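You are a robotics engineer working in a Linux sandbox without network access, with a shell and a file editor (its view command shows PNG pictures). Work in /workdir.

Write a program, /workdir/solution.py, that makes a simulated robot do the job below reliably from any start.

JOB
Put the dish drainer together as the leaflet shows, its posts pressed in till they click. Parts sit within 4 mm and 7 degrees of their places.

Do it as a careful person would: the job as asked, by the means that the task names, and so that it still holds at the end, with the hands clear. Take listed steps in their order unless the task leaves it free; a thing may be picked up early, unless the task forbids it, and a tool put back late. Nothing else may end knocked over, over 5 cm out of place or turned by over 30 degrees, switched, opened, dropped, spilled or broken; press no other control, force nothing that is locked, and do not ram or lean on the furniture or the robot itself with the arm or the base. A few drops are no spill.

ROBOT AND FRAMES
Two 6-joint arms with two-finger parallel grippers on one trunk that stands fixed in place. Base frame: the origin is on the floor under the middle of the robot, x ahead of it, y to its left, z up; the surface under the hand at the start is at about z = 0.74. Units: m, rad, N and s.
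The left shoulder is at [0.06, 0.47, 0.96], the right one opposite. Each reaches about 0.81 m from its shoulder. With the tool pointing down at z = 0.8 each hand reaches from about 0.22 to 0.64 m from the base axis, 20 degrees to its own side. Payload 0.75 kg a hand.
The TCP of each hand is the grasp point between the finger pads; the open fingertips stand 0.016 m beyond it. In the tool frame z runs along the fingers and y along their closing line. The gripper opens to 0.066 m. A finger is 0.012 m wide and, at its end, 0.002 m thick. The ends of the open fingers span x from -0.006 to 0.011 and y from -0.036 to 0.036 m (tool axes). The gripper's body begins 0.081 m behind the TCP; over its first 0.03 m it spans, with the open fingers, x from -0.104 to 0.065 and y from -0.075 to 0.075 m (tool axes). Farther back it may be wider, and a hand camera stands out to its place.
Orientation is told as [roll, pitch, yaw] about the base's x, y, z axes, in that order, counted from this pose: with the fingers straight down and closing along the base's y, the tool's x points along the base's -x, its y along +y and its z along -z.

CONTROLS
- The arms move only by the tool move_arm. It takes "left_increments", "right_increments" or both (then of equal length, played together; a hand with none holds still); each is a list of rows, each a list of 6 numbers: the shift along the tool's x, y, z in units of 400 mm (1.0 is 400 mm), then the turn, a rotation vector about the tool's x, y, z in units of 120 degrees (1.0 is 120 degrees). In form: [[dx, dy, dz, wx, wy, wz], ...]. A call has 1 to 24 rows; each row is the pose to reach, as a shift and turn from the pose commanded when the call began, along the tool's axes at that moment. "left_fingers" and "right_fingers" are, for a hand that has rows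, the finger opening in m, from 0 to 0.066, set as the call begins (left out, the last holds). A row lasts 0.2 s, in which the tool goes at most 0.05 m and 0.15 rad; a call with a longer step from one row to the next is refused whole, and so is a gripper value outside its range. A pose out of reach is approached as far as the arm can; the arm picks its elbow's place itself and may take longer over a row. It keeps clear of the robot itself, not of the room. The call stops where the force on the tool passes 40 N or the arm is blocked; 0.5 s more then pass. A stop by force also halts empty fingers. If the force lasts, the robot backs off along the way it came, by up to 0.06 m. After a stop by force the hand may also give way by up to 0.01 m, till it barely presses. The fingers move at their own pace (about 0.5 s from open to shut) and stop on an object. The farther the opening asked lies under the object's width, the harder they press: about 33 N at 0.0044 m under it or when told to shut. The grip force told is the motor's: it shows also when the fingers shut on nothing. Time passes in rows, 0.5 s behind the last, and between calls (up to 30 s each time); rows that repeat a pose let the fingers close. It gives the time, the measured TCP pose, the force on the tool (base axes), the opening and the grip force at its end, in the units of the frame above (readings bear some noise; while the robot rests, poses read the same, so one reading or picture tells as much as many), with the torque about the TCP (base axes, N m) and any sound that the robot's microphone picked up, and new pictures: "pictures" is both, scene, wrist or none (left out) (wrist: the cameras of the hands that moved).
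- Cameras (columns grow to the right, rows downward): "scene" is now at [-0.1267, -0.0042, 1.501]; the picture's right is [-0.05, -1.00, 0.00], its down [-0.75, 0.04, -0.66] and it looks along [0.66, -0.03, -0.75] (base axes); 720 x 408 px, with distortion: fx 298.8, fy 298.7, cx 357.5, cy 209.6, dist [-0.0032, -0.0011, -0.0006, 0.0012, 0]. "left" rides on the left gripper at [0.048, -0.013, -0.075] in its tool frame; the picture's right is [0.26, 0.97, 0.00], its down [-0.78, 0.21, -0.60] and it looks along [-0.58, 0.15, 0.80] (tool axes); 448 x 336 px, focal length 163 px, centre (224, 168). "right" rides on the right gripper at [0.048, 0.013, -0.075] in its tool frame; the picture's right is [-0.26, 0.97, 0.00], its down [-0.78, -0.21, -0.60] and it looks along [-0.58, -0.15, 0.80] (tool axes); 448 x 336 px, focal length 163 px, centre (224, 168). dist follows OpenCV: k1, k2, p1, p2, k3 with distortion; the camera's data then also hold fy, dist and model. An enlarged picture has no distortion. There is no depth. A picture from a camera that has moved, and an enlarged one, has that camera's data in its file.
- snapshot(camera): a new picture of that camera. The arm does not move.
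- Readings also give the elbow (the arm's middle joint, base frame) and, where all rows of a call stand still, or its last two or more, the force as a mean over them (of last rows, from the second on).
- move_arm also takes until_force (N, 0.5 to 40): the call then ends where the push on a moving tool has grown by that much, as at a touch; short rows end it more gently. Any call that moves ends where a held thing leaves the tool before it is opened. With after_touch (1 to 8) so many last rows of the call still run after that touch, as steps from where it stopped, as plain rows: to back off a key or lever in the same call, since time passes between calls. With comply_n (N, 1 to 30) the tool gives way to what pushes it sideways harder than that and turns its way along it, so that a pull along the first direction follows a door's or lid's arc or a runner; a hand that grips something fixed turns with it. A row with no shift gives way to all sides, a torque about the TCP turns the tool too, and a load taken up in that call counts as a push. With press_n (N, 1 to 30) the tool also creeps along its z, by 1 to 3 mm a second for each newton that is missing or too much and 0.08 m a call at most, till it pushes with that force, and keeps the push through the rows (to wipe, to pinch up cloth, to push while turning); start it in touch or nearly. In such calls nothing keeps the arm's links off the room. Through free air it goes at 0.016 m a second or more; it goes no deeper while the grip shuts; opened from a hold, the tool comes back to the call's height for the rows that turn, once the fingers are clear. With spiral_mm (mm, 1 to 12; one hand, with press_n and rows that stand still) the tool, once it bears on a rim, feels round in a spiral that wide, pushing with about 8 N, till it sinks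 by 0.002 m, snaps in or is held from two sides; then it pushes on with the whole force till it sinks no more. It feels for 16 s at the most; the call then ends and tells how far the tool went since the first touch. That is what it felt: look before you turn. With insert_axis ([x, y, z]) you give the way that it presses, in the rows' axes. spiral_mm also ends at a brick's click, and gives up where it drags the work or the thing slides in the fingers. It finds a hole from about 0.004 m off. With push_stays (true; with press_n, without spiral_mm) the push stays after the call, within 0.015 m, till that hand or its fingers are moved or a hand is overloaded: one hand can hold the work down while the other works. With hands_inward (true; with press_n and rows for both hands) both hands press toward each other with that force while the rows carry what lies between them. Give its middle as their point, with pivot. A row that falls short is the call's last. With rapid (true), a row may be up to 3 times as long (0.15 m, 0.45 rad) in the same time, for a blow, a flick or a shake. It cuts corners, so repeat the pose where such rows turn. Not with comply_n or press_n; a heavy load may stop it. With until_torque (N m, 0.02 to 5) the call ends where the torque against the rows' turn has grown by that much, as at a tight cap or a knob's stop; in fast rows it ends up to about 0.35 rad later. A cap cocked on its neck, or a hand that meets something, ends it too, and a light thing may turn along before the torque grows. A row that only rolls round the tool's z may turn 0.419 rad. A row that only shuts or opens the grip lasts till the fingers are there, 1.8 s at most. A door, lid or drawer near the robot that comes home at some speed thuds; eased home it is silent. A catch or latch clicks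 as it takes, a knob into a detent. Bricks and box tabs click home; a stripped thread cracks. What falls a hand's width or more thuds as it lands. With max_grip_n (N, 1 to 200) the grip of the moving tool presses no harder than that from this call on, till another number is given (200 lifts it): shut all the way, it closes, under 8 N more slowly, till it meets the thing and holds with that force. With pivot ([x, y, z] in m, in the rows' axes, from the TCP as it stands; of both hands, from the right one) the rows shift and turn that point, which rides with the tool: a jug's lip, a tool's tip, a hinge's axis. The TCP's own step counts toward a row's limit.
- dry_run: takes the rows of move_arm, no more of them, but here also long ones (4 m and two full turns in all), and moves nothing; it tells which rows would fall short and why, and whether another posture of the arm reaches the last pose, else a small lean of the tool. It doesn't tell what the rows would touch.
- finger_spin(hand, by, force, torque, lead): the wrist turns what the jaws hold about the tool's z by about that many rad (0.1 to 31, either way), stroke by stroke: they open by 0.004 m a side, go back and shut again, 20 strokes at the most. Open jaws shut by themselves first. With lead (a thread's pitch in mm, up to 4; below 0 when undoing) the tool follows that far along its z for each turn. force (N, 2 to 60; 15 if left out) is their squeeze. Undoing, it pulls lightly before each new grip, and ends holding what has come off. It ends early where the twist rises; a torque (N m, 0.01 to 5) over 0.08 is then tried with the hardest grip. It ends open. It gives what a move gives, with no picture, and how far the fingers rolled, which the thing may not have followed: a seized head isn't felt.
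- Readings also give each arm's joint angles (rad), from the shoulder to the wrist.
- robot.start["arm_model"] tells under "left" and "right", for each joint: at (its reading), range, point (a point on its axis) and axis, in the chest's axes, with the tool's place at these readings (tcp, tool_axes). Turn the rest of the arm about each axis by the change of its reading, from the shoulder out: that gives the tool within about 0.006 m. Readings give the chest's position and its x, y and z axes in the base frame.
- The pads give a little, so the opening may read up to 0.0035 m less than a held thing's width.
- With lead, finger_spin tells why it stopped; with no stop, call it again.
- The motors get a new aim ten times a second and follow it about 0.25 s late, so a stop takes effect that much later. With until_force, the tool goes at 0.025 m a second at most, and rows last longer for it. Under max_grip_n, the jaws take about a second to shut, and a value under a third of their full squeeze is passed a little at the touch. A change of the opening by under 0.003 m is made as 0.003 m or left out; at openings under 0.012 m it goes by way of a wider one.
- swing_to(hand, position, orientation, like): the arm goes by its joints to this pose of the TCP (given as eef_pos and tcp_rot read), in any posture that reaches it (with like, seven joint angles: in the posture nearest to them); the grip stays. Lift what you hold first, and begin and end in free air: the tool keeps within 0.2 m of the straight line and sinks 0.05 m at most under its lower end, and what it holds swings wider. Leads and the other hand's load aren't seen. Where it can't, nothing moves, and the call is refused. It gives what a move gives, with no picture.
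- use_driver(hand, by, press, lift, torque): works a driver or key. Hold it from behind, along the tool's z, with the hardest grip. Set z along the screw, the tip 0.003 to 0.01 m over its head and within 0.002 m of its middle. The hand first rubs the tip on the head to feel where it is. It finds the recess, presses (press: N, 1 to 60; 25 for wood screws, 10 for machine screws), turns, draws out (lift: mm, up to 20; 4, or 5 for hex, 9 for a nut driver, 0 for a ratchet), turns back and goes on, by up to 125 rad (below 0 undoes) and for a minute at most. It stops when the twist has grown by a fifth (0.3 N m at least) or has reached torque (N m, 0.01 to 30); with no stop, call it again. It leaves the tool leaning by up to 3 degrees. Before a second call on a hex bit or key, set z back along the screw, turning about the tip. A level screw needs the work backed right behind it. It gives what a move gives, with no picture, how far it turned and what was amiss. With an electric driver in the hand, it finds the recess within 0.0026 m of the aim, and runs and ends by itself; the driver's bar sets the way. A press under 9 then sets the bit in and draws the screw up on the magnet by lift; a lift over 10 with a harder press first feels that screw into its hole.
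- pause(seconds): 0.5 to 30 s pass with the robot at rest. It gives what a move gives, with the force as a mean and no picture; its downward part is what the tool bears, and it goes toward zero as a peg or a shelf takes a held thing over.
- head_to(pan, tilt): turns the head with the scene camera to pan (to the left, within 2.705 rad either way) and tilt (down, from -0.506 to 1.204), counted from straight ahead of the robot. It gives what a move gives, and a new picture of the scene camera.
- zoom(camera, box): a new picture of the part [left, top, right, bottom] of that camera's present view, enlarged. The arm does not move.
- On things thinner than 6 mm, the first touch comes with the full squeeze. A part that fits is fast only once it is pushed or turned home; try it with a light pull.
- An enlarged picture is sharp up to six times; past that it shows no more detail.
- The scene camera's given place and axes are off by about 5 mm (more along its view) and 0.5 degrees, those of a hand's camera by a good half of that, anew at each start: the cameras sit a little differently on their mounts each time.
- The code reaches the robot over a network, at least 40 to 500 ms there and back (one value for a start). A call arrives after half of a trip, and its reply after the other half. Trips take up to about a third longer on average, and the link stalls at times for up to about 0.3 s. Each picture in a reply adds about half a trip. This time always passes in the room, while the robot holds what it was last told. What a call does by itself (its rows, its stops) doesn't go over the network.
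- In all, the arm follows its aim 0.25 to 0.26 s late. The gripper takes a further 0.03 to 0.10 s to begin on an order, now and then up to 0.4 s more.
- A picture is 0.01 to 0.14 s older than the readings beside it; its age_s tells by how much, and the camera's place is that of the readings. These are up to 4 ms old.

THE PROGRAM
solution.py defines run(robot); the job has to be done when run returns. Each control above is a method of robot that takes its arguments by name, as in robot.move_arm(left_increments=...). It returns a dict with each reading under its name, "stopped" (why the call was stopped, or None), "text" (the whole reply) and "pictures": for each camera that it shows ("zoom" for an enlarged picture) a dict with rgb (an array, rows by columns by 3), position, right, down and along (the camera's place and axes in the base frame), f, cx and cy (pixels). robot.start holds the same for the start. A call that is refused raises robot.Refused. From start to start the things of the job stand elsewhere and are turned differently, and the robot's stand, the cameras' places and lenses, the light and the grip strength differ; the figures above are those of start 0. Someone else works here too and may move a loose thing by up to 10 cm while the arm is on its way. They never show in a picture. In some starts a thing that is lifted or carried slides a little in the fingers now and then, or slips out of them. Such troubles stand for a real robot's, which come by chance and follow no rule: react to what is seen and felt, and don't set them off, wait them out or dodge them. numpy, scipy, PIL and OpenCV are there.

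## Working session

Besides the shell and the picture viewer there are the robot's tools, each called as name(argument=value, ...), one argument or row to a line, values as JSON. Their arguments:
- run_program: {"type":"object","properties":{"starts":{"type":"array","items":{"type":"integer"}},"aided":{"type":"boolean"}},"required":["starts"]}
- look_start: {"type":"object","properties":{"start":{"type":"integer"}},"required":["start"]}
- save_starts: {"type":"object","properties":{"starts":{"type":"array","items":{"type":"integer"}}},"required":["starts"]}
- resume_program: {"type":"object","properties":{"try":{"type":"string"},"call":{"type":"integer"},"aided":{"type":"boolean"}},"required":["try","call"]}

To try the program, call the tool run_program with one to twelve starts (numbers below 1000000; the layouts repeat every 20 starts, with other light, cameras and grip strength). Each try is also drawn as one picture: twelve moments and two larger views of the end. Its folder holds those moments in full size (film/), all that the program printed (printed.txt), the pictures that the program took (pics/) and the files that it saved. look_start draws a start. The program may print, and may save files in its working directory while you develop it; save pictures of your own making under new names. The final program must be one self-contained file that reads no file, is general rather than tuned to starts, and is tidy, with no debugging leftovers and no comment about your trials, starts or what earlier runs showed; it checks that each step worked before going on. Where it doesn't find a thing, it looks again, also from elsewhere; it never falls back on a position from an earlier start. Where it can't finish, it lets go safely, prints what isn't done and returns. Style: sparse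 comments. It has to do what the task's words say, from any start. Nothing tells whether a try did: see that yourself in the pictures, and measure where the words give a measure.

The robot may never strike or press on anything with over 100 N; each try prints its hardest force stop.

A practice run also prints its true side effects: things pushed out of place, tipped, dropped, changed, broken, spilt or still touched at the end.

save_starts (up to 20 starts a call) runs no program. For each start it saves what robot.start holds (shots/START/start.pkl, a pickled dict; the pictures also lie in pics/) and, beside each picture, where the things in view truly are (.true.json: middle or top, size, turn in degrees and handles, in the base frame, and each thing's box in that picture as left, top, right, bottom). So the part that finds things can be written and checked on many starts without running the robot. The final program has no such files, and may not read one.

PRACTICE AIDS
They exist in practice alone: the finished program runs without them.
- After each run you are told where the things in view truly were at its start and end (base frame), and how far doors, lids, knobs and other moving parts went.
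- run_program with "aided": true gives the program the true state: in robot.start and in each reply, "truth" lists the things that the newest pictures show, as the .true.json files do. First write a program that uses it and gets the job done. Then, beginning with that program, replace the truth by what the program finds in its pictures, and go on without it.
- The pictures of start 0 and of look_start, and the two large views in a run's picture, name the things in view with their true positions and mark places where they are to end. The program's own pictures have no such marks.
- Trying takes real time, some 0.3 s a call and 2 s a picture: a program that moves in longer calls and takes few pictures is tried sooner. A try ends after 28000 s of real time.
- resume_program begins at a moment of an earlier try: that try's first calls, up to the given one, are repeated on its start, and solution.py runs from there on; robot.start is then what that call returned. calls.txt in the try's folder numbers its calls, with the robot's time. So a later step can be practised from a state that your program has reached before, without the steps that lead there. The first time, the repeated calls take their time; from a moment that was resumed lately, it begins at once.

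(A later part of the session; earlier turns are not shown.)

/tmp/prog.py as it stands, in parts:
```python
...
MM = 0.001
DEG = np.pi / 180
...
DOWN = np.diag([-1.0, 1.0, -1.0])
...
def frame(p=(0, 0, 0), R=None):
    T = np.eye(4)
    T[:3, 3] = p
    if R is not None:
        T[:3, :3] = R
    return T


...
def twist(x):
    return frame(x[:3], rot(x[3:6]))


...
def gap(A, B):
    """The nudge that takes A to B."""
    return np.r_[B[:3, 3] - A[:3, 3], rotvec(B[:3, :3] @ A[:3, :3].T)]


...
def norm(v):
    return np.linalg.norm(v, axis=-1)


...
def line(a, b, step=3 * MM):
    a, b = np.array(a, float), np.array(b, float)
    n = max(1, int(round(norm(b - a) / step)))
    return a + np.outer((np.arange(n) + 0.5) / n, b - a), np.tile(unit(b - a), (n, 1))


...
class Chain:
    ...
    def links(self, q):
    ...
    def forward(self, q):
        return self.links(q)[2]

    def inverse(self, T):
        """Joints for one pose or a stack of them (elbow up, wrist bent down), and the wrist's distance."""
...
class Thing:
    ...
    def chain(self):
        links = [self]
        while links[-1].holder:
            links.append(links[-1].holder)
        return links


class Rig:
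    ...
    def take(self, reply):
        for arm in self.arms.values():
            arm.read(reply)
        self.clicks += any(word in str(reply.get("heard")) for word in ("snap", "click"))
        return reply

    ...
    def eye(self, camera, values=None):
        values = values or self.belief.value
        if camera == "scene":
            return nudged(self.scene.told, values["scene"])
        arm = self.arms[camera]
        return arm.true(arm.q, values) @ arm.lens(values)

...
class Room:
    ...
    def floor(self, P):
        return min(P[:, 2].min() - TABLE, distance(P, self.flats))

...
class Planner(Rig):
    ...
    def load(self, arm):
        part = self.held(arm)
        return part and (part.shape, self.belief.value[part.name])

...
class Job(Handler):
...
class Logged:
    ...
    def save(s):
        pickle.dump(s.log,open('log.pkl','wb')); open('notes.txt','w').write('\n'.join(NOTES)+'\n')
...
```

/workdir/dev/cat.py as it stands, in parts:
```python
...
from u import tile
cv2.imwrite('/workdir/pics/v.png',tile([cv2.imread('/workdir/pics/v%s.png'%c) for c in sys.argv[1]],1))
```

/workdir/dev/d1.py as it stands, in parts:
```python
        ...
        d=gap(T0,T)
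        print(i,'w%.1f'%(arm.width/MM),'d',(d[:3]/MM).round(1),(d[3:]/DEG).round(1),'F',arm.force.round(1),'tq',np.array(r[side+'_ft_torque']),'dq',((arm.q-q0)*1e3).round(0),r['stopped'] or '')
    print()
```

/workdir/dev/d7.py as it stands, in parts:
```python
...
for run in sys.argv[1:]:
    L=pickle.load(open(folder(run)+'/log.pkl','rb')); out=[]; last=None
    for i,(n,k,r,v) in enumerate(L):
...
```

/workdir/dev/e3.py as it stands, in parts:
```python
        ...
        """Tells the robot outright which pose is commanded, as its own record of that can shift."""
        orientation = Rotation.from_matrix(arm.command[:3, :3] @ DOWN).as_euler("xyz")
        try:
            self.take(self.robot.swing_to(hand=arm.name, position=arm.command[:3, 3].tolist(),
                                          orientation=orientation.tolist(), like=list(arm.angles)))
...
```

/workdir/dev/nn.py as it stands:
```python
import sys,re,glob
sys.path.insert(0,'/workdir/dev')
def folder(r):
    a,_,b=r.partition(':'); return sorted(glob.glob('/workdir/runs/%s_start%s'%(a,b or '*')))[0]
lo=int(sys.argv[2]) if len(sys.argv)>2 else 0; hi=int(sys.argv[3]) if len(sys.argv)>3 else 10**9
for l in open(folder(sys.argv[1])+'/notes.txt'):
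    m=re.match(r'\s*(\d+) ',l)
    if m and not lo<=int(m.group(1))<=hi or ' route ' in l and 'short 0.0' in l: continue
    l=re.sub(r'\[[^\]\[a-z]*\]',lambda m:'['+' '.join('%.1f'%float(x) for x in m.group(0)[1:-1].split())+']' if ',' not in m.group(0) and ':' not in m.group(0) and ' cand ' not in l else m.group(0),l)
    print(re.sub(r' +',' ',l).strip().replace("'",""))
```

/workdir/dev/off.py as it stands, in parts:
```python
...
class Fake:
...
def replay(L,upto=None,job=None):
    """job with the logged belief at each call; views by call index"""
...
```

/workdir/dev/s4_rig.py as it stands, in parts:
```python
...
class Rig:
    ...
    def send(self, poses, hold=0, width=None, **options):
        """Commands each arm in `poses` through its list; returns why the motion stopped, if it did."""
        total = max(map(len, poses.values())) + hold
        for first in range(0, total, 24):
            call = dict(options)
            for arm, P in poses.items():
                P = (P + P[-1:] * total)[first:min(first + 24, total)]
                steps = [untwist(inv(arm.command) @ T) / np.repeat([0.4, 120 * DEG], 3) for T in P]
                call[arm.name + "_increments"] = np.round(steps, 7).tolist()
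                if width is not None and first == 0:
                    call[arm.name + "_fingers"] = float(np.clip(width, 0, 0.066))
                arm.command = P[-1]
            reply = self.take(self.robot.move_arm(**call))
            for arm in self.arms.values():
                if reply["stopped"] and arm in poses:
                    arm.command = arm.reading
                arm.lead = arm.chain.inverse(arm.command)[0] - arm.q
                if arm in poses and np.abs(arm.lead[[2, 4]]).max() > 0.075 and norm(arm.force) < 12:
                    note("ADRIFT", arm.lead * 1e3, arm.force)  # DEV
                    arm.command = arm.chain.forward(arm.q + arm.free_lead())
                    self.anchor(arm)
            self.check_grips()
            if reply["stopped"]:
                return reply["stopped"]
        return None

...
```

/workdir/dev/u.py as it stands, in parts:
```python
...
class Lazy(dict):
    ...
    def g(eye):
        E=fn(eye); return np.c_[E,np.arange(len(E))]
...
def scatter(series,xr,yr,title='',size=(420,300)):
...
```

```bash
cd /workdir/dev; cat > d8.py <<'EOF'
# d8.py RUN side lo-hi : pose change incl. swings
from off import *
L=load(sys.argv[1]); side=sys.argv[2]
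for a in sys.argv[3:]:
    lo,hi=map(int,a.split('-')); g,_=replay(L,lo-1); arm=g.arms[side]; T0=arm.pose; q0=arm.q
    for i in range(lo,hi+1):
        n,k,r,v=L[i]
        if n not in('move_arm','swing_to'): continue
        g.take(r); T=arm.pose; d=gap(T0,T); ex=''
        if n=='swing_to':
            C=frame(k['position'],Rotation.from_euler('xyz',k['orientation']).as_matrix()@DOWN); ex='lead %s'%((arm.chain.inverse(C)[0]-arm.q)*1e3).round(0)
        print(i,n[:4],'t%.1f'%r['clock'],'w%.1f'%(arm.width/MM),'d',(d[:3]/MM).round(1),(d[3:]/DEG).round(1),'F',arm.force.round(0),'dq',((arm.q-q0)*1e3).round(0),r['stopped'] or '',ex)
    print('q',arm.q.round(2),'z',T[:3,2].round(2),'y',T[:3,1].round(2))
EOF
python d8.py 030:44 right 768-775; python d8.py 030:70 right 815-823 836-856
```

```text
768 move t1108.5 w12.6 d [ 0.1 -0.2 -0.4] [ 0.2 -0.   0. ] F [6. 4. 8.] dq [-1. -1.  4. 10. -4. -9.]  
769 move t1109.8 w12.6 d [ 0.2 -0.3 -0.3] [ 0.2 -0.2  0.1] F [ 6.  5. 10.] dq [ -1.  -2.   7.  12.  -8. -15.]  
770 move t1111.2 w12.6 d [-0.3  0.4 -1.1] [ 0.2 -0.6  0.4] F [8. 9. 9.] dq [  0.  -1.  10.  19. -13. -29.]  
771 move t1112.3 w12.6 d [-0.3  0.5 -1.1] [ 0.1 -0.6  0.2] F [2. 3. 8.] dq [  1.  -2.  11.  12. -15. -22.]  
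772 move t1114.0 w29.6 d [ -3.4  -2.5 -18.8] [-1.   0.4  0.5] F [1. 2. 3.] dq [  1.  18.  19.  16. -15. -31.]  
773 swin t1114.9 w29.6 d [ -3.1  -3.  -19.2] [-1.   0.4  0.5] F [1. 1. 1.] dq [ -0.  18.  21.  18. -15. -34.]  lead [ -1. -14.  -2.  -5.   4.   8.]
774 move t1116.8 w29.5 d [-15.8 -17.5 -29.7] [-2.4  2.4  0.4] F [11. 11. -5.] dq [ -6. -44. 162.  69. -42. -88.]  
q [ 0.73  1.06  0.89  0.64  0.51 -0.83] z [ 0.33  0.66 -0.68] y [-0.88  0.47  0.04]
815 move t1373.9 w12.6 d [ 0. -1. -0.] [-0.3  0.1 -0.4] F [ 1.  1. 12.] dq [  1.  -3.   3. -39.   2.  41.]  
816 move t1375.5 w12.6 d [-0.7 -1.8 -0.5] [-0.6  0.2 -0.3] F [ 6.  3. 13.] dq [  1.  -6.   9. -48.   5.  47.]  
817 move t1377.2 w12.6 d [-1.1 -1.8 -0.8] [-0.6 -0.  -0.1] F [ 6.  5. 14.] dq [  1.  -7.  13. -36.  -0.  30.]  
818 move t1378.6 w12.6 d [-1.1 -1.5 -0.7] [-0.4 -0.1 -0.1] F [3. 3. 7.] dq [  1.  -7.  14. -26.  -4.  22.]  
819 move t1381.2 w29.6 d [-1.1 -1.3 -0.2] [-0.3 -0.1 -0. ] F [ 3.  2. -1.] dq [  1.  -8.  15. -11.  -6.   7.]  
820 swin t1382.4 w29.4 d [ -2.6  -3.7 -12.8] [-1.5  0.6 -0.2] F [1. 1. 4.] dq [  1.   8.  15. -49.   1.  41.]  lead [-2. -7.  2.  8.  1. -8.]
821 move t1384.7 w29.8 d [-18.1 -19.6 -20.6] [-2.5  2.  -0.7] F [ 9.  8. -4.] dq [  2. -68. 182.  -6. -61.   5.]  
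822 move t1387.0 w29.6 d [-25.1 -28.1  -5.2] [-2.8  1.1 -0.7] F [ 7.  3. -3.] dq [   2. -141.  277.    4.  -91.  -18.]  
823 move t1388.9 w29.6 d [-32.4 -35.6  11. ] [-2.5  0.7 -0.8] F [ 6.  3. -3.] dq [   2. -209.  359.   58. -114.  -73.]  
q [ 0.75  0.86  1.22  0.38  0.05 -0.38] z [ 0.58  0.59 -0.56] y [-0.71  0.7  -0.  ]
836 move t1417.4 w29.6 d [-0.3 -0.1 -3. ] [-0.   0.1  0.2] F [3. 2. 1.] dq [ 0.  1.  9. -1. -9.  2.]  
837 move t1419.2 w29.6 d [  4.9 -10.7 -11.6] [ 0.2 -0.4  0.4] F [6. 2. 0.] dq [-21.   1.  37.  -9. -53.   5.]  
838 move t1420.5 w29.6 d [  3.4 -13.5 -17. ] [ 0.3 -0.1  0. ] F [7. 4. 0.] dq [-25.   3.  52.  -5. -62.  12.]  
839 move t1422.1 w29.6 d [  3.6 -14.  -16.6] [ 0.2 -0.1  0. ] F [ 1.  1. -1.] dq [-26.   3.  52.  -7. -62.  12.]  
840 move t1423.7 w29.6 d [  5.4 -13.6 -15.2] [ 0.4 -0.5  0.2] F [ 3.  0. -2.] dq [-27.   1.  49.  -7. -67.  10.]  
841 move t1425.1 w29.6 d [  6.8 -12.9 -11.5] [ 0.7 -1.   0.2] F [ 2.  1. -2.] dq [-27.  -4.  45.  -7. -68.  10.]  
842 move t1426.6 w29.6 d [  7.6 -17.1 -26. ] [ 0.3 -0.5  0.3] F [1. 1. 1.] dq [-33.  18.  55. -13. -89.  16.]  
843 move t1428.2 w29.6 d [ 10.1 -24.1 -32.5] [ 0.4 -0.7  0. ] F [3. 1. 2.] dq [ -47.   23.   68.  -16. -111.   22.]  
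844 move t1429.7 w29.6 d [  9.2 -27.2 -36.7] [ 0.3 -0.4  0. ] F [2. 1. 0.] dq [ -51.   24.   81.  -18. -122.   25.]  
845 move t1431.3 w29.6 d [  8.9 -27.  -36.8] [ 0.5 -0.4 -0.1] F [-1. -0. -1.] dq [ -52.   23.   81.  -14. -122.   25.]  
846 move t1432.9 w29.6 d [  9.6 -26.5 -36.3] [ 0.6 -0.3  0.4] F [ 0.  1. -2.] dq [ -52.   21.   82.  -13. -126.   16.]  
847 move t1434.5 w29.6 d [ 10.7 -26.9 -35.1] [ 0.4 -0.7  0.2] F [ 4.  2. -1.] dq [ -52.   22.   78.  -19. -124.   22.]  
848 move t1435.9 w29.6 d [  9.8 -26.7 -33.3] [ 0.3 -0.7  0. ] F [-1. -0. -3.] dq [ -50.   19.   79.  -20. -119.   24.]  
849 move t1437.3 w29.6 d [ 12.9 -24.8 -27.4] [ 0.8 -1.5  0.2] F [ 6.  3. -3.] dq [ -50.   12.   70.  -18. -121.   21.]  
850 move t1438.6 w29.6 d [ 12.6 -24.8 -27.7] [ 0.8 -1.5  0.3] F [ 8.  4. -1.] dq [ -50.   10.   74.  -18. -124.   21.]  
851 move t1440.0 w29.6 d [  9.2 -27.  -37.8] [ 0.3 -0.7  0.2] F [2. 1. 2.] dq [ -51.   21.   91.  -21. -132.   29.]  
852 move t1441.5 w29.6 d [  7.5 -27.1 -37.9] [ 0.3 -0.   0.5] F [-2. -2. -2.] dq [ -51.   19.   94.  -16. -128.   19.]  
853 move t1442.9 w29.6 d [  7.7 -27.1 -37.6] [ 0.3 -0.   0.4] F [ 2. -0. -1.] dq [ -51.   20.   90.  -16. -125.   19.]  
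854 move t1444.7 w29.6 d [  7.6 -27.2 -37.6] [ 0.3 -0.   0.4] F [ 2.  1. -0.] dq [ -51.   20.   91.  -16. -126.   19.]  
855 swin t1445.9 w29.6 d [  7.5 -27.2 -37.7] [ 0.3 -0.   0.4] F [ 2.  1. -0.] dq [ -51.   19.   92.  -16. -126.   20.]  lead [ -1. -25.  -4.  -3.   0.  -0.]
856 move t1448.1 w29.6 d [  1.5 -19.7 -30.8] [-0.3  0.9  0.1] F [-2. -1. -2.] dq [-33.  17.  75. -10. -82.  15.]  
q [ 0.46  0.88  1.03 -0.56  1.36  1.83] z [ 0.16 -0.55 -0.82] y [ 0.94  0.32 -0.04]
```

```bash
cd /workdir/dev; cat off.py | head -60; cat d5.py; ls /workdir/runs
```

```text
# offline helpers: exec the program parts into one namespace
import pickle,glob,sys,numpy as np,cv2,time
from u import folder,load,pics,save,tile,draw,indexed
src=''.join(open('/workdir/dev/'+f).read() for f in ('s1_core.py','s2_models.py','s3_belief.py','s4_rig.py','s5_plan.py','s6_find.py','s7_job.py','d_log.py'))
open('/tmp/prog.py','w').write(src); exec(compile(src,'/tmp/prog.py','exec'),globals())
np.set_printoptions(precision=2,suppress=True,linewidth=200)
class Fake:
    def __init__(s,start): s.start=start
def replay(L,upto=None,job=None):
    """job with the logged belief at each call; views by call index"""
    g=job or Job(Fake(L[0][2])); out={}; by={t.name:t for t in g.things}; by.update(g.arms)
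    for i,(n,k,r,v) in enumerate(L):
        if upto is not None and i>upto: break
        if 'left_eef_pos' in r: g.take(r)
        if v:
            g.belief.value.update(v[0])
            for name,(h,kn) in v[1].items(): by[name].holder=by.get(h); by[name].known=kn
        if 'scene' in r.get('pictures',{}): g.scene=View(r['pictures']['scene'])
        for c,p in r.get('pictures',{}).items():
            out[i if i else c]=g.view(k['camera'] if c=='zoom' else c,p)
    return g,out
def overlay(g,view,things,s=2):
    view.pose=g.eye(view.camera); S=[]
    for t in things:
        T=inv(view.pose)@g.where(t); S.append(Sight(view,t.shape.visible,lambda x,T=T:T,g.blockers(view,[t])))
    return draw(S,np.zeros(1),s)
def bright(v,s=1):
    im=v.rgb.astype(float); im=255*(im/np.percentile(im,99.5)).clip(0,1)**0.65
    return cv2.resize(im.astype(np.uint8),None,fx=s,fy=s,interpolation=cv2.INTER_CUBIC)
def gba(fits,keys,iters=4,reach=2,prior=2.):
    for it in range(iters):
        H=np.eye(len(keys))/prior**2; g=np.zeros(len(keys)); back=[]
        for f in fits:
            f.refine((reach,reach))
            As=[];Bs=[];ds=[];ws=[]
            for s in f.seen():
                A=(s.jacobian(f.x,f.sigma)*s.normal[:,:,None]).sum(1)
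                T=s.place(f.x); eye=inv(T)[:3,3]; idx=s.E[:,11].astype(int)
                B=np.zeros((len(A),len(keys)))
                for j,k in enumerate(keys):
                    G[k]+=1e-3; E=s.raw(eye); G[k]-=1e-3
                    B[:,j]=((s.view.pixels(apply(T,E[idx,:3]))-s.uv)*s.normal).sum(1)/1e-3
                d,c=s.offsets(reach); As.append(A);Bs.append(B);ds.append(d);ws.append(c/(1+(d/(.4*reach))**2)**2)
            if not As: continue
            A,B,d,w=np.vstack(As),np.vstack(Bs),np.concatenate(ds),np.concatenate(ws)
            Haa=np.linalg.inv(A.T@(A*w[:,None])+np.eye(A.shape[1])); Hab=A.T@(B*w[:,None])
            back.append((f,Haa@Hab))
            H+=B.T@(B*w[:,None])-Hab.T@Haa@Hab; g+=B.T@(w*d)-Hab.T@Haa@(A.T@(w*d)-f.x/np.where(f.sigma>0,f.sigma,1))
        dz=np.linalg.solve(H,g)
        for f,M in back: f.x=f.x-(M@dz)*f.sigma
        for k,z in zip(keys,dz): G[k]+=z
    sd=np.sqrt(np.diag(np.linalg.inv(H)))
    print(' '.join('%s=%.2f(%.2f)'%(k,G[k],s) for k,s in zip(keys,sd)),'support',np.array([f.support for f in fits]))
def multi(views,shape,T0,sig,others=(),vs=(0.7,0.25)):
    def vis(eye):
        E=indexed(shape.edges)(eye)
        return E if isinstance(shape,Hoop) else E[~hidden(eye,E[:,:3],shape.solids)]
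    S=[]
    for k,v in enumerate(views):
        s=Sight(v,vis,lambda x,k=k,v=v:inv(nudged(v.pose,x[6+6*k:12+6*k]))@nudged(T0,x[:6]),placed(inv(v.pose),list(v.solids)+list(others)))
from off import *
run,side=sys.argv[1:3]; lo,hi=map(int,sys.argv[3].split('-'))
L=load(run); g=Job(Fake(L[0][2])); a=g.arms[side]; C=a.reading
for i,(n,k,r,v) in enumerate(L[:hi+1]):
    if n!='move_arm': continue
    g.take(r)
    if side+'_increments' not in k: continue
    rows=np.array([C@twist(np.array(x)*np.repeat([.4,120*DEG],3)) for x in k[side+'_increments']]); C=rows[-1]
    q,far=a.chain.inverse(rows)
    if i>=lo: print(i,len(rows),'%.1f'%(r['clock']-t),'q1 %.3f q2 %.3f'%tuple(a.q[1:3]),'lead',((q[-1]-a.q)*1e3).round(0),'max q1 %.3f far %.4f'%(q[:,1].max(),far.max()),'Fz %.0f'%a.force[2])
    t=r['clock']
002_start1
003_start3
004_start3
005_start14
005_start2
006_start10
007_start14
008_start14
009_start14
010_start14
011_start14
012_start3
013_start3
014_start14
015_start14
016_start14
017_start14
018_start14
019_start14
020_start14
021_start14
022_start0
022_start1
022_start10
022_start7
023_start20
023_start24
023_start25
023_start27
023_start29
023_start33
023_start35
023_start38
024_start46
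024_start47
024_start48
024_start50
024_start51
024_start52
024_start56
024_start57
024_start58
024_start59
025_start50
026_start50
027_start50
028_start50
029_start50
030_start44
030_start55
030_start67
030_start70
030_start71
030_start77
030_start78
030_start79
```

```bash
cd /workdir/dev; cat > g1.py <<'EOF'
from off import *
import glob
D=[]
for f in sorted(glob.glob('/workdir/runs/030_start*')):
    run='030:'+f.split('start')[1]; L=pickle.load(open(f+'/log.pkl','rb')); st=L[0][2]
    g=Job(Fake(st)); C={s:a.reading for s,a in g.arms.items()}
    for i,(n,k,r,v) in enumerate(L):
        if n not in('move_arm','swing_to'): continue
        q0={s:a.q for s,a in g.arms.items()}; g.take(r)
        for s,a in g.arms.items():
            if n=='swing_to':
                if k['hand']==s: C[s]=frame(k['position'],Rotation.from_euler('xyz',k['orientation']).as_matrix()@DOWN)
                continue
            if s+'_increments' not in k: continue
            c0=a.chain.inverse(C[s])[0]
            C[s]=C[s]@twist(np.array(k[s+'_increments'][-1])*np.repeat([.4,120*DEG],3))
            c=a.chain.inverse(C[s])[0]
            here=a.chain.forward(a.q); J=1e4*np.array([gap(here,a.chain.forward(a.q+1e-4*u)) for u in np.eye(6)]).T
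            tau=J.T@np.r_[a.force,r.get(s+'_mean torque',r[s+'_ft_torque'])]
            e,w,T=a.chain.links(a.q); sh=a.chain.shoulder
            D.append(np.r_[int(run[4:]),s=='left',i,len(k[s+'_increments']),a.q,a.q-q0[s],c-a.q,tau,c-c0,norm((e-sh)[:2])*np.sign((e-sh)[:2]@(w-sh)[:2]),norm((w-sh)[:2]),norm((T[:2,3]-sh[:2])),T[2,3]])
np.save('/tmp/D.npy',np.array(D)); print(len(D))
EOF
python g1.py; cat > g2.py <<'EOF'
import numpy as np,matplotlib; matplotlib.use('Agg'); import matplotlib.pyplot as plt
D=np.load('/tmp/D.npy'); q,dq,lead,tau,dc=(D[:,4+6*k:10+6*k] for k in range(5)); e,w,t,z=D[:,34:38].T
fig,ax=plt.subplots(3,6,figsize=(22,11))
for j in range(6):
    small=(D[:,3]<9)&(abs(lead).max(1)<0.09)
    for m,c in ((dq[:,j]>0.004,'r'),(dq[:,j]<-0.004,'b')):
        m=m&small
        ax[0,j].plot(w[m],lead[m,j]*1e3,c+'.',ms=2); ax[1,j].plot(w[m],tau[m,j],c+'.',ms=2)
    ax[2,j].scatter(lead[small,j]*1e3,tau[small,j],c=w[small],s=3)
    for a in ax[:,j]: a.grid()
plt.tight_layout(); plt.savefig('/workdir/pics/v.png',dpi=80)
EOF
python g2.py
```

```text
4740Traceback (most recent call last):
  File "/workdir/dev/g2.py", line 1, in <module>
    import numpy as np,matplotlib; matplotlib.use('Agg'); import matplotlib.pyplot as plt
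    ^^^^^^^^^^^^^^^^^^^^^^^^^^^^^
ModuleNotFoundError: No module named 'matplotlib'
```

```bash
cd /workdir/dev; cat > pl.py <<'EOF'
import numpy as np,cv2
def plot(series,title='',W=330,H=300):
    im=np.full((H,W,3),255,np.uint8); X=np.concatenate([s[0] for s in series]); Y=np.concatenate([s[1] for s in series])
    x0,x1=np.percentile(X,[0.2,99.8]); y0,y1=np.percentile(Y,[0.5,99.5]); y0,y1=y0-0.1*(y1-y0),y1+0.1*(y1-y0)
    px=lambda x:(35+(W-40)*(x-x0)/(x1-x0)); py=lambda y:(H-18-(H-34)*(y-y0)/(y1-y0))
    def ticks(a,b):
        s=10**np.floor(np.log10((b-a)/4)); s*=min((1,2,5,10),key=lambda k:abs((b-a)/s/k-6)); return np.arange(np.ceil(a/s),b/s)*s
    for t in ticks(x0,x1): cv2.line(im,(int(px(t)),14),(int(px(t)),H-16),(220,)*3); cv2.putText(im,'%g'%round(t,4),(int(px(t))-10,H-4),0,0.35,(0,0,0))
    for t in ticks(y0,y1): cv2.line(im,(35,int(py(t))),(W,int(py(t))),(220,)*3); cv2.putText(im,'%g'%round(t,4),(1,int(py(t))+3),0,0.35,(0,0,0))
    for x,y,c in series:
        for a,b in zip(px(x),py(y)): cv2.circle(im,(int(a),int(b)),1,c,-1)
    cv2.putText(im,title,(40,11),0,0.4,(0,0,0)); return im
def grid(rows): cv2.imwrite('/workdir/pics/v.png',np.vstack([np.hstack(r) for r in rows]))
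EOF
cat > g2.py <<'EOF'
from pl import *
D=np.load('/tmp/D.npy'); q,dq,lead,tau,dc=(D[:,4+6*k:10+6*k] for k in range(5)); e,w,t,z=D[:,34:38].T
R=[[],[],[]]; small=(D[:,3]<9)&(abs(lead).max(1)<0.09)
for j in range(6):
    ms=((small&(dq[:,j]>0.004),(0,0,255)),(small&(dq[:,j]<-0.004),(255,0,0)))
    R[0].append(plot([(w[m],lead[m,j]*1e3,c) for m,c in ms],'lead %d vs wrist reach'%j))
    R[1].append(plot([(w[m],tau[m,j],c) for m,c in ms],'tau %d'%j))
    R[2].append(plot([(lead[m,j]*1e3,tau[m,j],c) for m,c in ((small&(w<0.4),(0,150,0)),(small&(w>0.48),(200,0,200)))],'tau vs lead'))
grid(R)
EOF
python g2.py
```

```text
(no output)
```

View /workdir/pics/v.png

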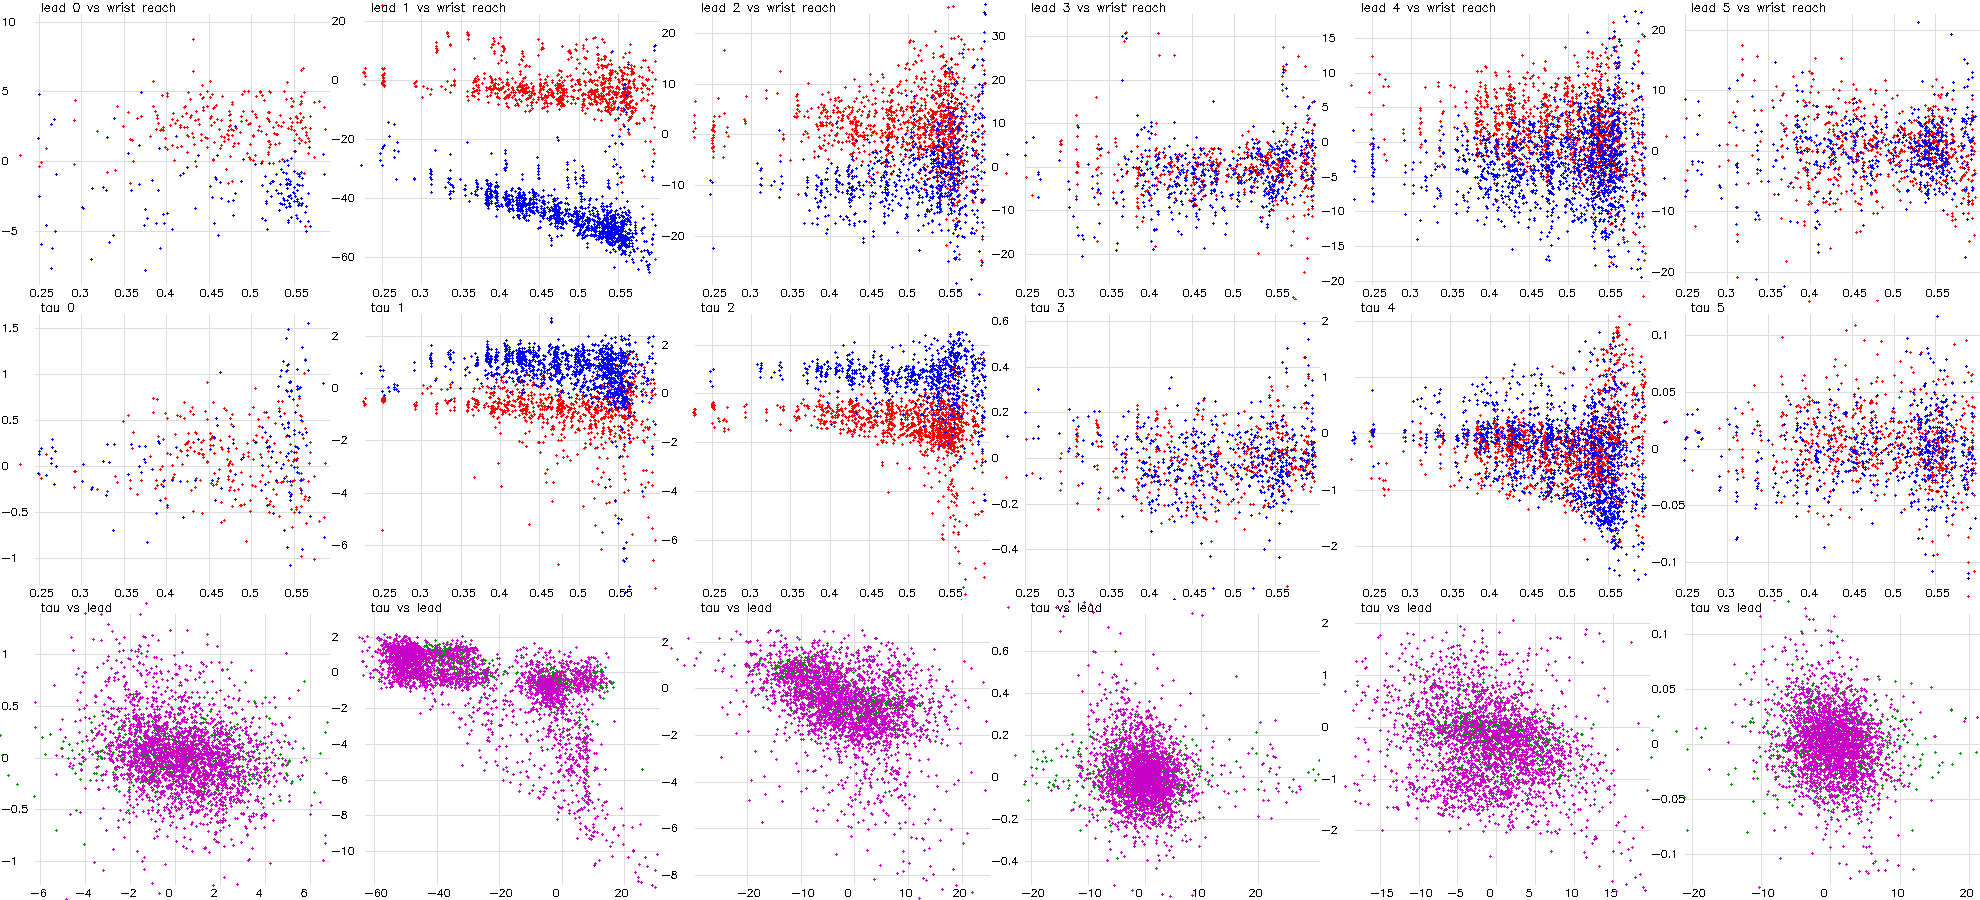

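```bash
cd /workdir/dev; sed -i 's/C={s:a.reading for s,a in g.arms.items()}/C={s:a.reading for s,a in g.arms.items()}; A=set()/; s/if k\[.hand.\]==s: C\[s\]=/if k["hand"]==s: A.add(s); C[s]=/; s/,T\[2,3\]\])/,T[2,3],s in A,a.force[2]])/' g1.py; python g1.py; cat > g3.py <<'EOF'
import numpy as np
np.set_printoptions(precision=1,suppress=True,linewidth=200)
D=np.load('/tmp/D.npy'); D=D[(D[:,38]>0)&(D[:,39]<4)]
q,dq,lead,tau,dc=(D[:,4+6*k:10+6*k] for k in range(5)); e,w,t,z=D[:,34:38].T
def rob(A,y):
    W=np.ones(len(y))
    for _ in range(30):
        c=np.linalg.lstsq(A*W[:,None],y*W,rcond=None)[0]; r=y-A@c; s=1.48*np.median(abs(r)); W=1/np.sqrt(1+(r/s/1.5)**2)
    return c,s,r
for big in (0,1):
  for j,X in ((0,[]),(1,[w]),(1,[e,w,t]),(2,[]),(2,[w-e,t-w]),(3,[]),(4,[]),(4,[t-w]),(5,[])):
    for sg in (-1,1):
        m=(sg*dq[:,j]>0.004)&((D[:,3]>=9)==big)&(abs(lead).max(1)<0.09)
        if m.sum()<10: continue
        c,s,r=rob(np.c_[tuple([np.ones(len(D))]+X)][m],lead[m,j]*1e3)
        per=[np.median(r[(D[m,0]==k)&(D[m,1]==a)]) for k in np.unique(D[:,0]) for a in (0,1) if ((D[m,0]==k)&(D[m,1]==a)).sum()>8]
        print('big' if big else 'small','j',j,sg,m.sum(),c,'sd %.1f'%s,np.array(per))
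EOF
python g3.py
```

```text
4740
small j 0 -1 138 [-2.2] sd 1.6 [-0.1  0.2  0.  -0.4  0.8 -0.6  0.6 -0.1]
small j 0 1 213 [2.5] sd 1.5 [-0.1  0.1 -0.3  1.1  0.1 -0.2  0.  -0.6 -0.1]
small j 1 -1 1121 [ -8.5 -78. ] sd 3.2 [ 0.5  1.1 -0.5  1.5 -1.  -0.4 -0.7 -0.8  0.4  1.   0.5 -1.3  2.7 -2.4]
small j 1 1 619 [  5.2 -20.5] sd 3.0 [-0.3 -0.2  0.9 -1.4  0.5 -1.  -0.6  0.4  0.3 -0.6  0.8  0.  -0.7 -1.2]
small j 1 -1 1121 [-14.8 -53.  -28.3 -12.9] sd 3.1 [ 0.6  1.4 -0.4  1.4 -1.  -0.3 -0.  -1.3  0.1  0.5  0.2 -1.3  1.4 -2.9]
small j 1 1 619 [  2.9 -16.3  -6.7  -1.8] sd 3.0 [-0.5  0.1  0.8 -1.2  0.5 -1.1 -0.3  0.4  0.4 -0.5  0.5  0.3 -1.2 -1.1]
small j 2 -1 635 [-9.3] sd 5.3 [ 0.   1.2 -1.5 -1.1  1.1  1.3 -0.9 -0.6 -1.8 -0.1 -1.2 -1.4  3.3  1.9]
small j 2 1 910 [1.] sd 5.1 [ 0.1 -1.4 -1.1  1.1  0.3 -1.3 -0.5  1.   0.4  0.4  2.1  1.6 -1.7 -0.8]
small j 2 -1 635 [-18.8  35.2   1.2] sd 5.3 [ 0.   2.3 -1.6 -1.   1.7  0.8 -0.1 -0.  -1.4  0.  -1.5 -1.1  2.5  1.9]
small j 2 1 910 [  9.9 -33.  -16.8] sd 5.0 [ 0.8 -1.4 -0.5  0.9  0.4 -0.6  0.6 -0.2  0.5  0.8  2.3  0.3 -1.4 -0.7]
small j 3 -1 414 [-1.9] sd 5.5 [-0.3 -1.5  0.  -3.7  1.1 -0.1  1.7 -0.8  1.6 -2.2  2.8 -2.2  2.7  0.7]
small j 3 1 362 [-0.7] sd 4.1 [ 2.5  0.2 -0.7 -0.4  0.5 -1.9 -1.3  0.4  3.  -0.6  0.   0.6  1.3 -1.4]
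small j 4 -1 1047 [-2.8] sd 4.7 [-0.1 -0.2  0.9  0.8  0.1  0.6 -0.1 -0.6  0.5 -1.6 -1.2  0.2  0.2 -0.2]
small j 4 1 1140 [1.7] sd 4.8 [-0.4 -0.   0.5  1.2 -1.  -1.9 -1.6  1.   0.  -0.1 -0.1  2.4 -1.5  0.6]
small j 4 -1 1047 [-2.8  3. ] sd 4.7 [-0.4 -0.2  0.9  0.6  0.2  0.5 -0.3 -0.3  0.6 -1.6 -1.1  0.6  0.3  0.1]
small j 4 1 1140 [  1.6 -26.3] sd 4.7 [-0.2  0.2  1.2  0.5 -1.1 -0.5 -0.2  0.1 -0.5 -0.9 -0.1  2.5 -1.5  0.3]
small j 5 -1 499 [0.1] sd 4.3 [ 0.2 -0.4 -0.9  0.6 -1.3  2.5  1.2  1.3 -0.7  0.4 -1.3 -0.1  0.6 -0.6]
small j 5 1 528 [0.5] sd 4.3 [-0.2 -1.5  1.1  1.5 -1.6 -0.2 -0.8  0.  -0.2  0.7  0.9 -0.1  1.2 -2.3]
big j 0 -1 179 [-2.4] sd 2.3 [ 2.  -0.   0.2  0.7 -1.2 -0.5  0.2  0.9 -0.3 -0.6  0.   0.1 -0.4 -0.6]
big j 0 1 180 [2.2] sd 2.1 [ 0.3 -1.3 -0.6  0.8  0.4 -0.5  0.2  0.6 -0.1  1.7 -0.2  0.6 -0.8]
big j 1 -1 183 [ -2.4 -86.6] sd 4.4 [ 0.7  0.4  2.4  3.1  0.7  2.7 -0.  -1.   1.2  2.1 -0.2 -0.9 -2.7]
big j 1 1 177 [  3.5 -16.9] sd 3.2 [ 0.8 -0.8  0.5 -1.8  0.9 -0.5  0.  -0.  -0.9 -0.   3.1  0. ]
big j 1 -1 183 [ -1.9   0.3 -78.1  -9.9] sd 4.2 [ 0.7  0.7  2.2  3.   0.9  3.4 -0.1 -0.7  1.4  2.1 -0.4 -0.9 -2.8]
big j 1 1 177 [  7.1  13.9 -17.9 -12.1] sd 3.0 [ 0.7 -1.2  1.2 -1.7  0.8  0.3  0.6  0.7 -1.9 -0.   1.8 -0.2]
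big j 2 -1 171 [-8.8] sd 9.5 [ 3.1  2.7 -2.7  4.5  0.8 -4.1  5.7 -4.5 -4.1  5.  -2.3  4.9  4.6]
big j 2 1 182 [1.] sd 4.4 [-0.7 -3.2 -2.3 -0.   3.  -1.7  2.3 -1.   3.  -1.7 -0.6 -1.5  0.3  0.2]
big j 2 -1 171 [ 10.2 -65.2 -34.6] sd 8.9 [ 4.8  1.6 -1.5  2.   1.2 -1.9  5.1 -5.2 -2.4  3.4 -1.   1.   3. ]
big j 2 1 182 [  8.1 -25.5 -15.4] sd 4.3 [-0.3 -2.4 -1.7 -0.2  2.5 -1.   2.1 -1.3  3.4 -1.5 -0.1 -1.3  0.3  0.3]
big j 3 -1 167 [-2.8] sd 3.3 [-2.  -0.1 -2.   0.3  0.7  1.3  0.4  1.1  0.5  2.3 -3.3  2.2  0. ]
big j 3 1 177 [2.9] sd 3.4 [-0.8 -1.2 -0.2  0.9  0.7 -0.9 -0.7 -1.8  0.8  0.2 -0.5 -1.4  2.1]
big j 4 -1 179 [-2.9] sd 4.4 [-2.4 -0.9  1.5 -2.8 -1.5  1.4  0.8  0.7  0.6  0.7 -0.2  1.8 -2. ]
big j 4 1 179 [1.6] sd 5.2 [-1.4  2.   0.5  1.2 -3.   1.2 -1.9  2.7 -0.4 -1.3 -0.6  2.2 -3.8  2.6]
big j 4 -1 179 [ -2.5 -19.6] sd 4.4 [-1.2 -0.1  2.1 -2.2 -2.   1.7  0.9  0.9 -0.6  0.6 -0.3  1.7 -1.4]
big j 4 1 179 [ 1.7 11. ] sd 5.1 [-1.6  2.4  0.6  1.  -2.9  0.3 -2.   2.8  0.  -1.2 -0.6  2.7 -3.8  3.1]
big j 5 -1 178 [-3.1] sd 5.7 [-0.2 -0.9 -0.5 -1.9  0.2 -0.3 -1.1  3.5  0.3  0.8 -1.7 -1.7  0.3 -0.9]
big j 5 1 181 [4.] sd 3.9 [ 0.5 -1.8  0.4  0.2  0.2 -0.6 -2.4  0.6 -0.7  0.9 -1.4  1.7  1.3 -0.2]
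```

```bash
cd /workdir/dev; python nn.py 030:67 355 470 | cut -c1-170 | head -70; python d8.py 030:67 left 383-410
```

```text
355 sink h -0.9 [0.5 1.0] [-0.3 -0.5 0.3] [-0.9 -1.0 13.3]
363 see hoop 6 [scene, left] 0 s0.66 n110 x0.6
363 see hoop 6 [scene, left] 1 s0.67 n106 x0.3
363 PLACED hoop 6 [0.4 0.1 0.3]
364 FETCH sponge dish right 2.04 lean 1 [23.5 15.0 26.0]
370 see sponge dish [right, scene] 0 s0.74 n290 x3.6
370 see sponge dish [right, scene] 1 s0.77 n287 x1.9
379 grip 2.0 [0.1 0.3 1.4] [-0.1 -0.1 0.4]
382 DELIVER sponge dish 1.80 False
387 see sponge dish [right, scene, left] 0 s0.44 n290 x1.5
387 see sponge dish [right, scene, left] 1 s0.47 n286 x1.0
387 see sponge dish [right, scene, left] 2 s0.46 n286 x0.7
387 TROUBLE the sponge dish is not seen in the hand
391 see base [scene] 0 s0.73 n386 x0.6
392 see hoop board [scene] 0 s0.81 n351 x0.8
393 see post board [scene] 0 s0.74 n216 x0.7
394 see cutlery cup [scene] 0 s0.95 n339 x0.1
396 examine [0.17, 0.27, 0.27, 0.72, 0.73, 0.72, 0.18, 0.23, 0.17]
397 DELIVER sponge dish 1.80 False
400 ADRIFT [0.2 66.9 12.2 21.8 -89.9 -15.2] [0.4 -3.4 2.6]
401 TEXT stopped (right hand): the arm was blocked (hand on the robots body); the commanded pose is now the measured one []
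404 see sponge dish [right, scene, left] 0 s0.63 n156 x1.3
404 see sponge dish [right, scene, left] 1 s0.67 n157 x1.2
404 see sponge dish [right, scene, left] 2 s0.68 n157 x1.2
404 standing [8.3 47.9 0.8]
409 ADRIFT [0.5 70.7 40.0 21.7 -77.1 -22.5] [0.4 0.0 2.8]
410 TEXT stopped (right hand): the arm was blocked (hand on the robots body); the commanded pose is now the measured one []
420 ADRIFT [6.8 90.2 44.1 16.9 -83.3 -27.6] [-0.2 -0.9 -3.7]
421 sink h 86.9 [-10.8 -0.9] [-2.0 1.1 1.8] [-0.1 0.5 1.3]
422 sink h 72.0 [-5.6 1.4] [-0.7 0.5 1.2] [-0.3 -1.9 0.6]
423 sink h 59.4 [-2.9 3.1] [0.3 0.0 0.7] [-0.1 -0.7 1.3]
424 sink h 50.1 [-2.3 5.0] [1.0 -0.1 0.4] [0.1 -1.2 0.9]
425 sink h 49.9 [-2.2 5.1] [1.0 -0.1 0.4] [0.9 -0.3 1.5]
426 sink h 49.8 [-2.2 5.1] [1.0 -0.1 0.4] [1.7 -0.7 2.1]
427 ADRIFT [11.7 47.9 14.9 7.1 -90.8 -7.3] [1.0 -1.4 2.4]
428 TEXT stopped (right hand): the arm was blocked (hand on the robots body); the commanded pose is now the measured one []
428 sink h 49.5 [-2.2 4.9] [0.9 -0.1 0.4] [1.7 3.4 0.3]
429 sink h 49.0 [-3.2 1.1] [0.0 0.3 0.6] [-0.0 -0.1 1.2]
430 sink h 48.7 [-3.1 1.1] [0.0 0.3 0.4] [1.8 0.1 1.7]
431 sink h 48.5 [-3.1 1.3] [0.0 0.3 0.4] [1.3 0.0 1.7]
432 sink h 48.3 [-3.2 1.4] [0.0 0.3 0.4] [0.8 0.9 2.1]
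433 sink h 48.1 [-3.3 1.5] [0.0 0.3 0.4] [1.7 0.3 1.8]
434 ADRIFT [12.9 95.3 23.5 19.2 -91.3 -19.6] [1.0 0.7 3.2]
435 TEXT stopped (right hand): the arm was blocked (hand on the robots body); the commanded pose is now the measured one []
435 sink h 47.6 [-3.8 1.3] [-0.1 0.4 0.4] [1.2 3.5 0.9]
436 sink h 47.4 [-3.9 0.6] [-0.3 0.4 0.5] [-0.2 -3.7 2.2]
437 sink h 47.3 [-3.9 0.5] [-0.3 0.4 0.5] [0.0 -4.1 2.4]
438 sink h 47.2 [-4.0 0.3] [-0.3 0.4 0.5] [-0.2 -4.0 1.6]
439 sink h 47.2 [-4.0 0.2] [-0.3 0.4 0.5] [-0.1 -3.1 0.7]
440 ADRIFT [12.6 80.2 24.3 18.4 -76.5 -18.4] [0.7 -2.5 1.2]
441 TEXT stopped (right hand): the arm was blocked (hand on the robots body); the commanded pose is now the measured one []
441 sink h 46.7 [-4.7 -0.3] [-0.4 0.5 0.5] [2.3 2.9 1.8]
442 sink h 46.6 [-4.8 -1.6] [-0.7 0.5 0.5] [0.6 -0.8 1.9]
443 sink h 46.4 [-4.8 -1.6] [-0.7 0.5 0.5] [0.5 -0.6 1.7]
444 sink h 46.2 [-4.7 -1.6] [-0.7 0.5 0.5] [1.1 -1.1 2.8]
445 sink h 46.1 [-4.7 -1.6] [-0.7 0.5 0.5] [2.0 -0.2 1.9]
446 sink h 45.9 [-4.9 -1.4] [-0.7 0.5 0.5] [1.8 -0.3 3.4]
447 sink h 45.8 [-4.9 -1.4] [-0.7 0.5 0.5] [1.0 -0.7 2.9]
448 ADRIFT [20.5 105.6 34.1 19.8 -84.6 -15.7] [1.0 -0.4 2.2]
449 TEXT stopped (right hand): the arm was blocked (hand on the robots body); the commanded pose is now the measured one []
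449 sink h 45.3 [-5.3 -1.6] [-0.9 0.7 0.6] [1.6 3.6 0.2]
453 TEXT stopped (right hand): the arm was blocked (hand on the robots body); the commanded pose is now the measured one []
457 see sponge dish [scene, right] 0 s0.26 n265 x3.3
457 see sponge dish [scene, right] 1 s0.26 n289 x2.8
457 TROUBLE the sponge dish is not seen in its place
461 see base [scene] 0 s0.74 n386 x0.7
462 see hoop board [scene] 0 s0.82 n351 x0.6
463 see post board [scene] 0 s0.74 n215 x0.4
464 see cutlery cup [scene] 0 s0.95 n339 x0.1
465 see sponge dish [scene] 0 s0.28 n242 x2.6
383 move t602.3 w21.6 d [0.  0.  0.3] [ 0.  0. -0.] F [ 1. -0. -1.] dq [ 0. -1. -0. -0.  1.  1.]  
384 move t604.6 w21.6 d [-0.1  0.4  0.3] [ 0.  -0.1  0. ] F [1. 1. 0.] dq [-1. -1.  0. -0.  1. -1.]  
388 move t609.5 w21.6 d [-49.8  82.1  51.4] [ 49.5   0.4 -10.9] F [ 1.  0. -3.] dq [ 233. -282. -152. -907.  148.  448.]  
389 move t615.2 w21.6 d [-48.9  81.9  52.8] [ 49.5   0.1 -10.9] F [ 1.  0. -1.] dq [ 234. -283. -156. -907.  148.  447.]  
390 move t616.1 w21.6 d [-48.8  81.9  53. ] [ 49.5  -0.  -10.8] F [ 1.  1. -2.] dq [ 234. -284. -156. -907.  147.  447.]  
398 move t624.2 w21.6 d [ 0.3  0.9 -1.5] [-0.1  0.8 -0. ] F [ 1. -0.  2.] dq [-2. 10. -6. -5.  7.  8.]  
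399 move t629.9 w21.6 d [-0.3  0.8 -2.7] [-0.2  1.   0.1] F [ 1. -0.  2.] dq [-2. 11. -2. -3.  5.  7.]  
400 move t632.0 w21.6 d [-0.4  0.8 -3. ] [-0.2  1.   0.1] F [-1. -0.  1.] dq [-3. 12. -1. -3.  5.  6.]  
401 swin t633.0 w21.6 d [-0.5  0.8 -3. ] [-0.2  1.1  0.1] F [-0. -0.  0.] dq [-3. 12. -2. -4.  6.  8.] stopped (right hand): the arm was blocked (hand on the robot's body); the commanded pose is now the measured one lead [1514.  722. -821. -915. -247.  181.]
405 move t636.1 w21.6 d [-0.3  0.9 -2.9] [-0.2  1.   0.1] F [-0.  1. -0.] dq [-3. 12. -2. -3.  5.  6.]  
406 move t637.2 w21.6 d [-0.3  0.9 -2.9] [-0.   1.   0.1] F [-1.  1. -1.] dq [-2. 11. -2. -5.  4.  8.]  
407 move t638.3 w21.6 d [-0.2  0.9 -2.8] [-0.   1.   0.1] F [-1. -1. -0.] dq [-2. 11. -3. -5.  4.  9.]  
408 move t639.4 w21.6 d [-0.2  0.9 -2.8] [-0.   1.   0.1] F [-1.  0. -0.] dq [-2. 11. -3. -5.  4.  9.]  
409 move t640.6 w21.6 d [-0.2  0.9 -2.8] [-0.   1.   0.1] F [-1.  0.  0.] dq [-2. 11. -3. -5.  4.  9.]  
410 swin t641.6 w21.6 d [-0.2  0.9 -2.8] [-0.   1.   0.1] F [-0.  0. -2.] dq [-2. 11. -3. -5.  4.  9.] stopped (right hand): the arm was blocked (hand on the robot's body); the commanded pose is now the measured one lead [1513.  730. -825. -922. -230.  194.]
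q [-0.21 -0.02  2.18  0.91  1.27 -0.44] z [ 0.06 -0.76 -0.65] y [-0.18  0.63 -0.76]
```

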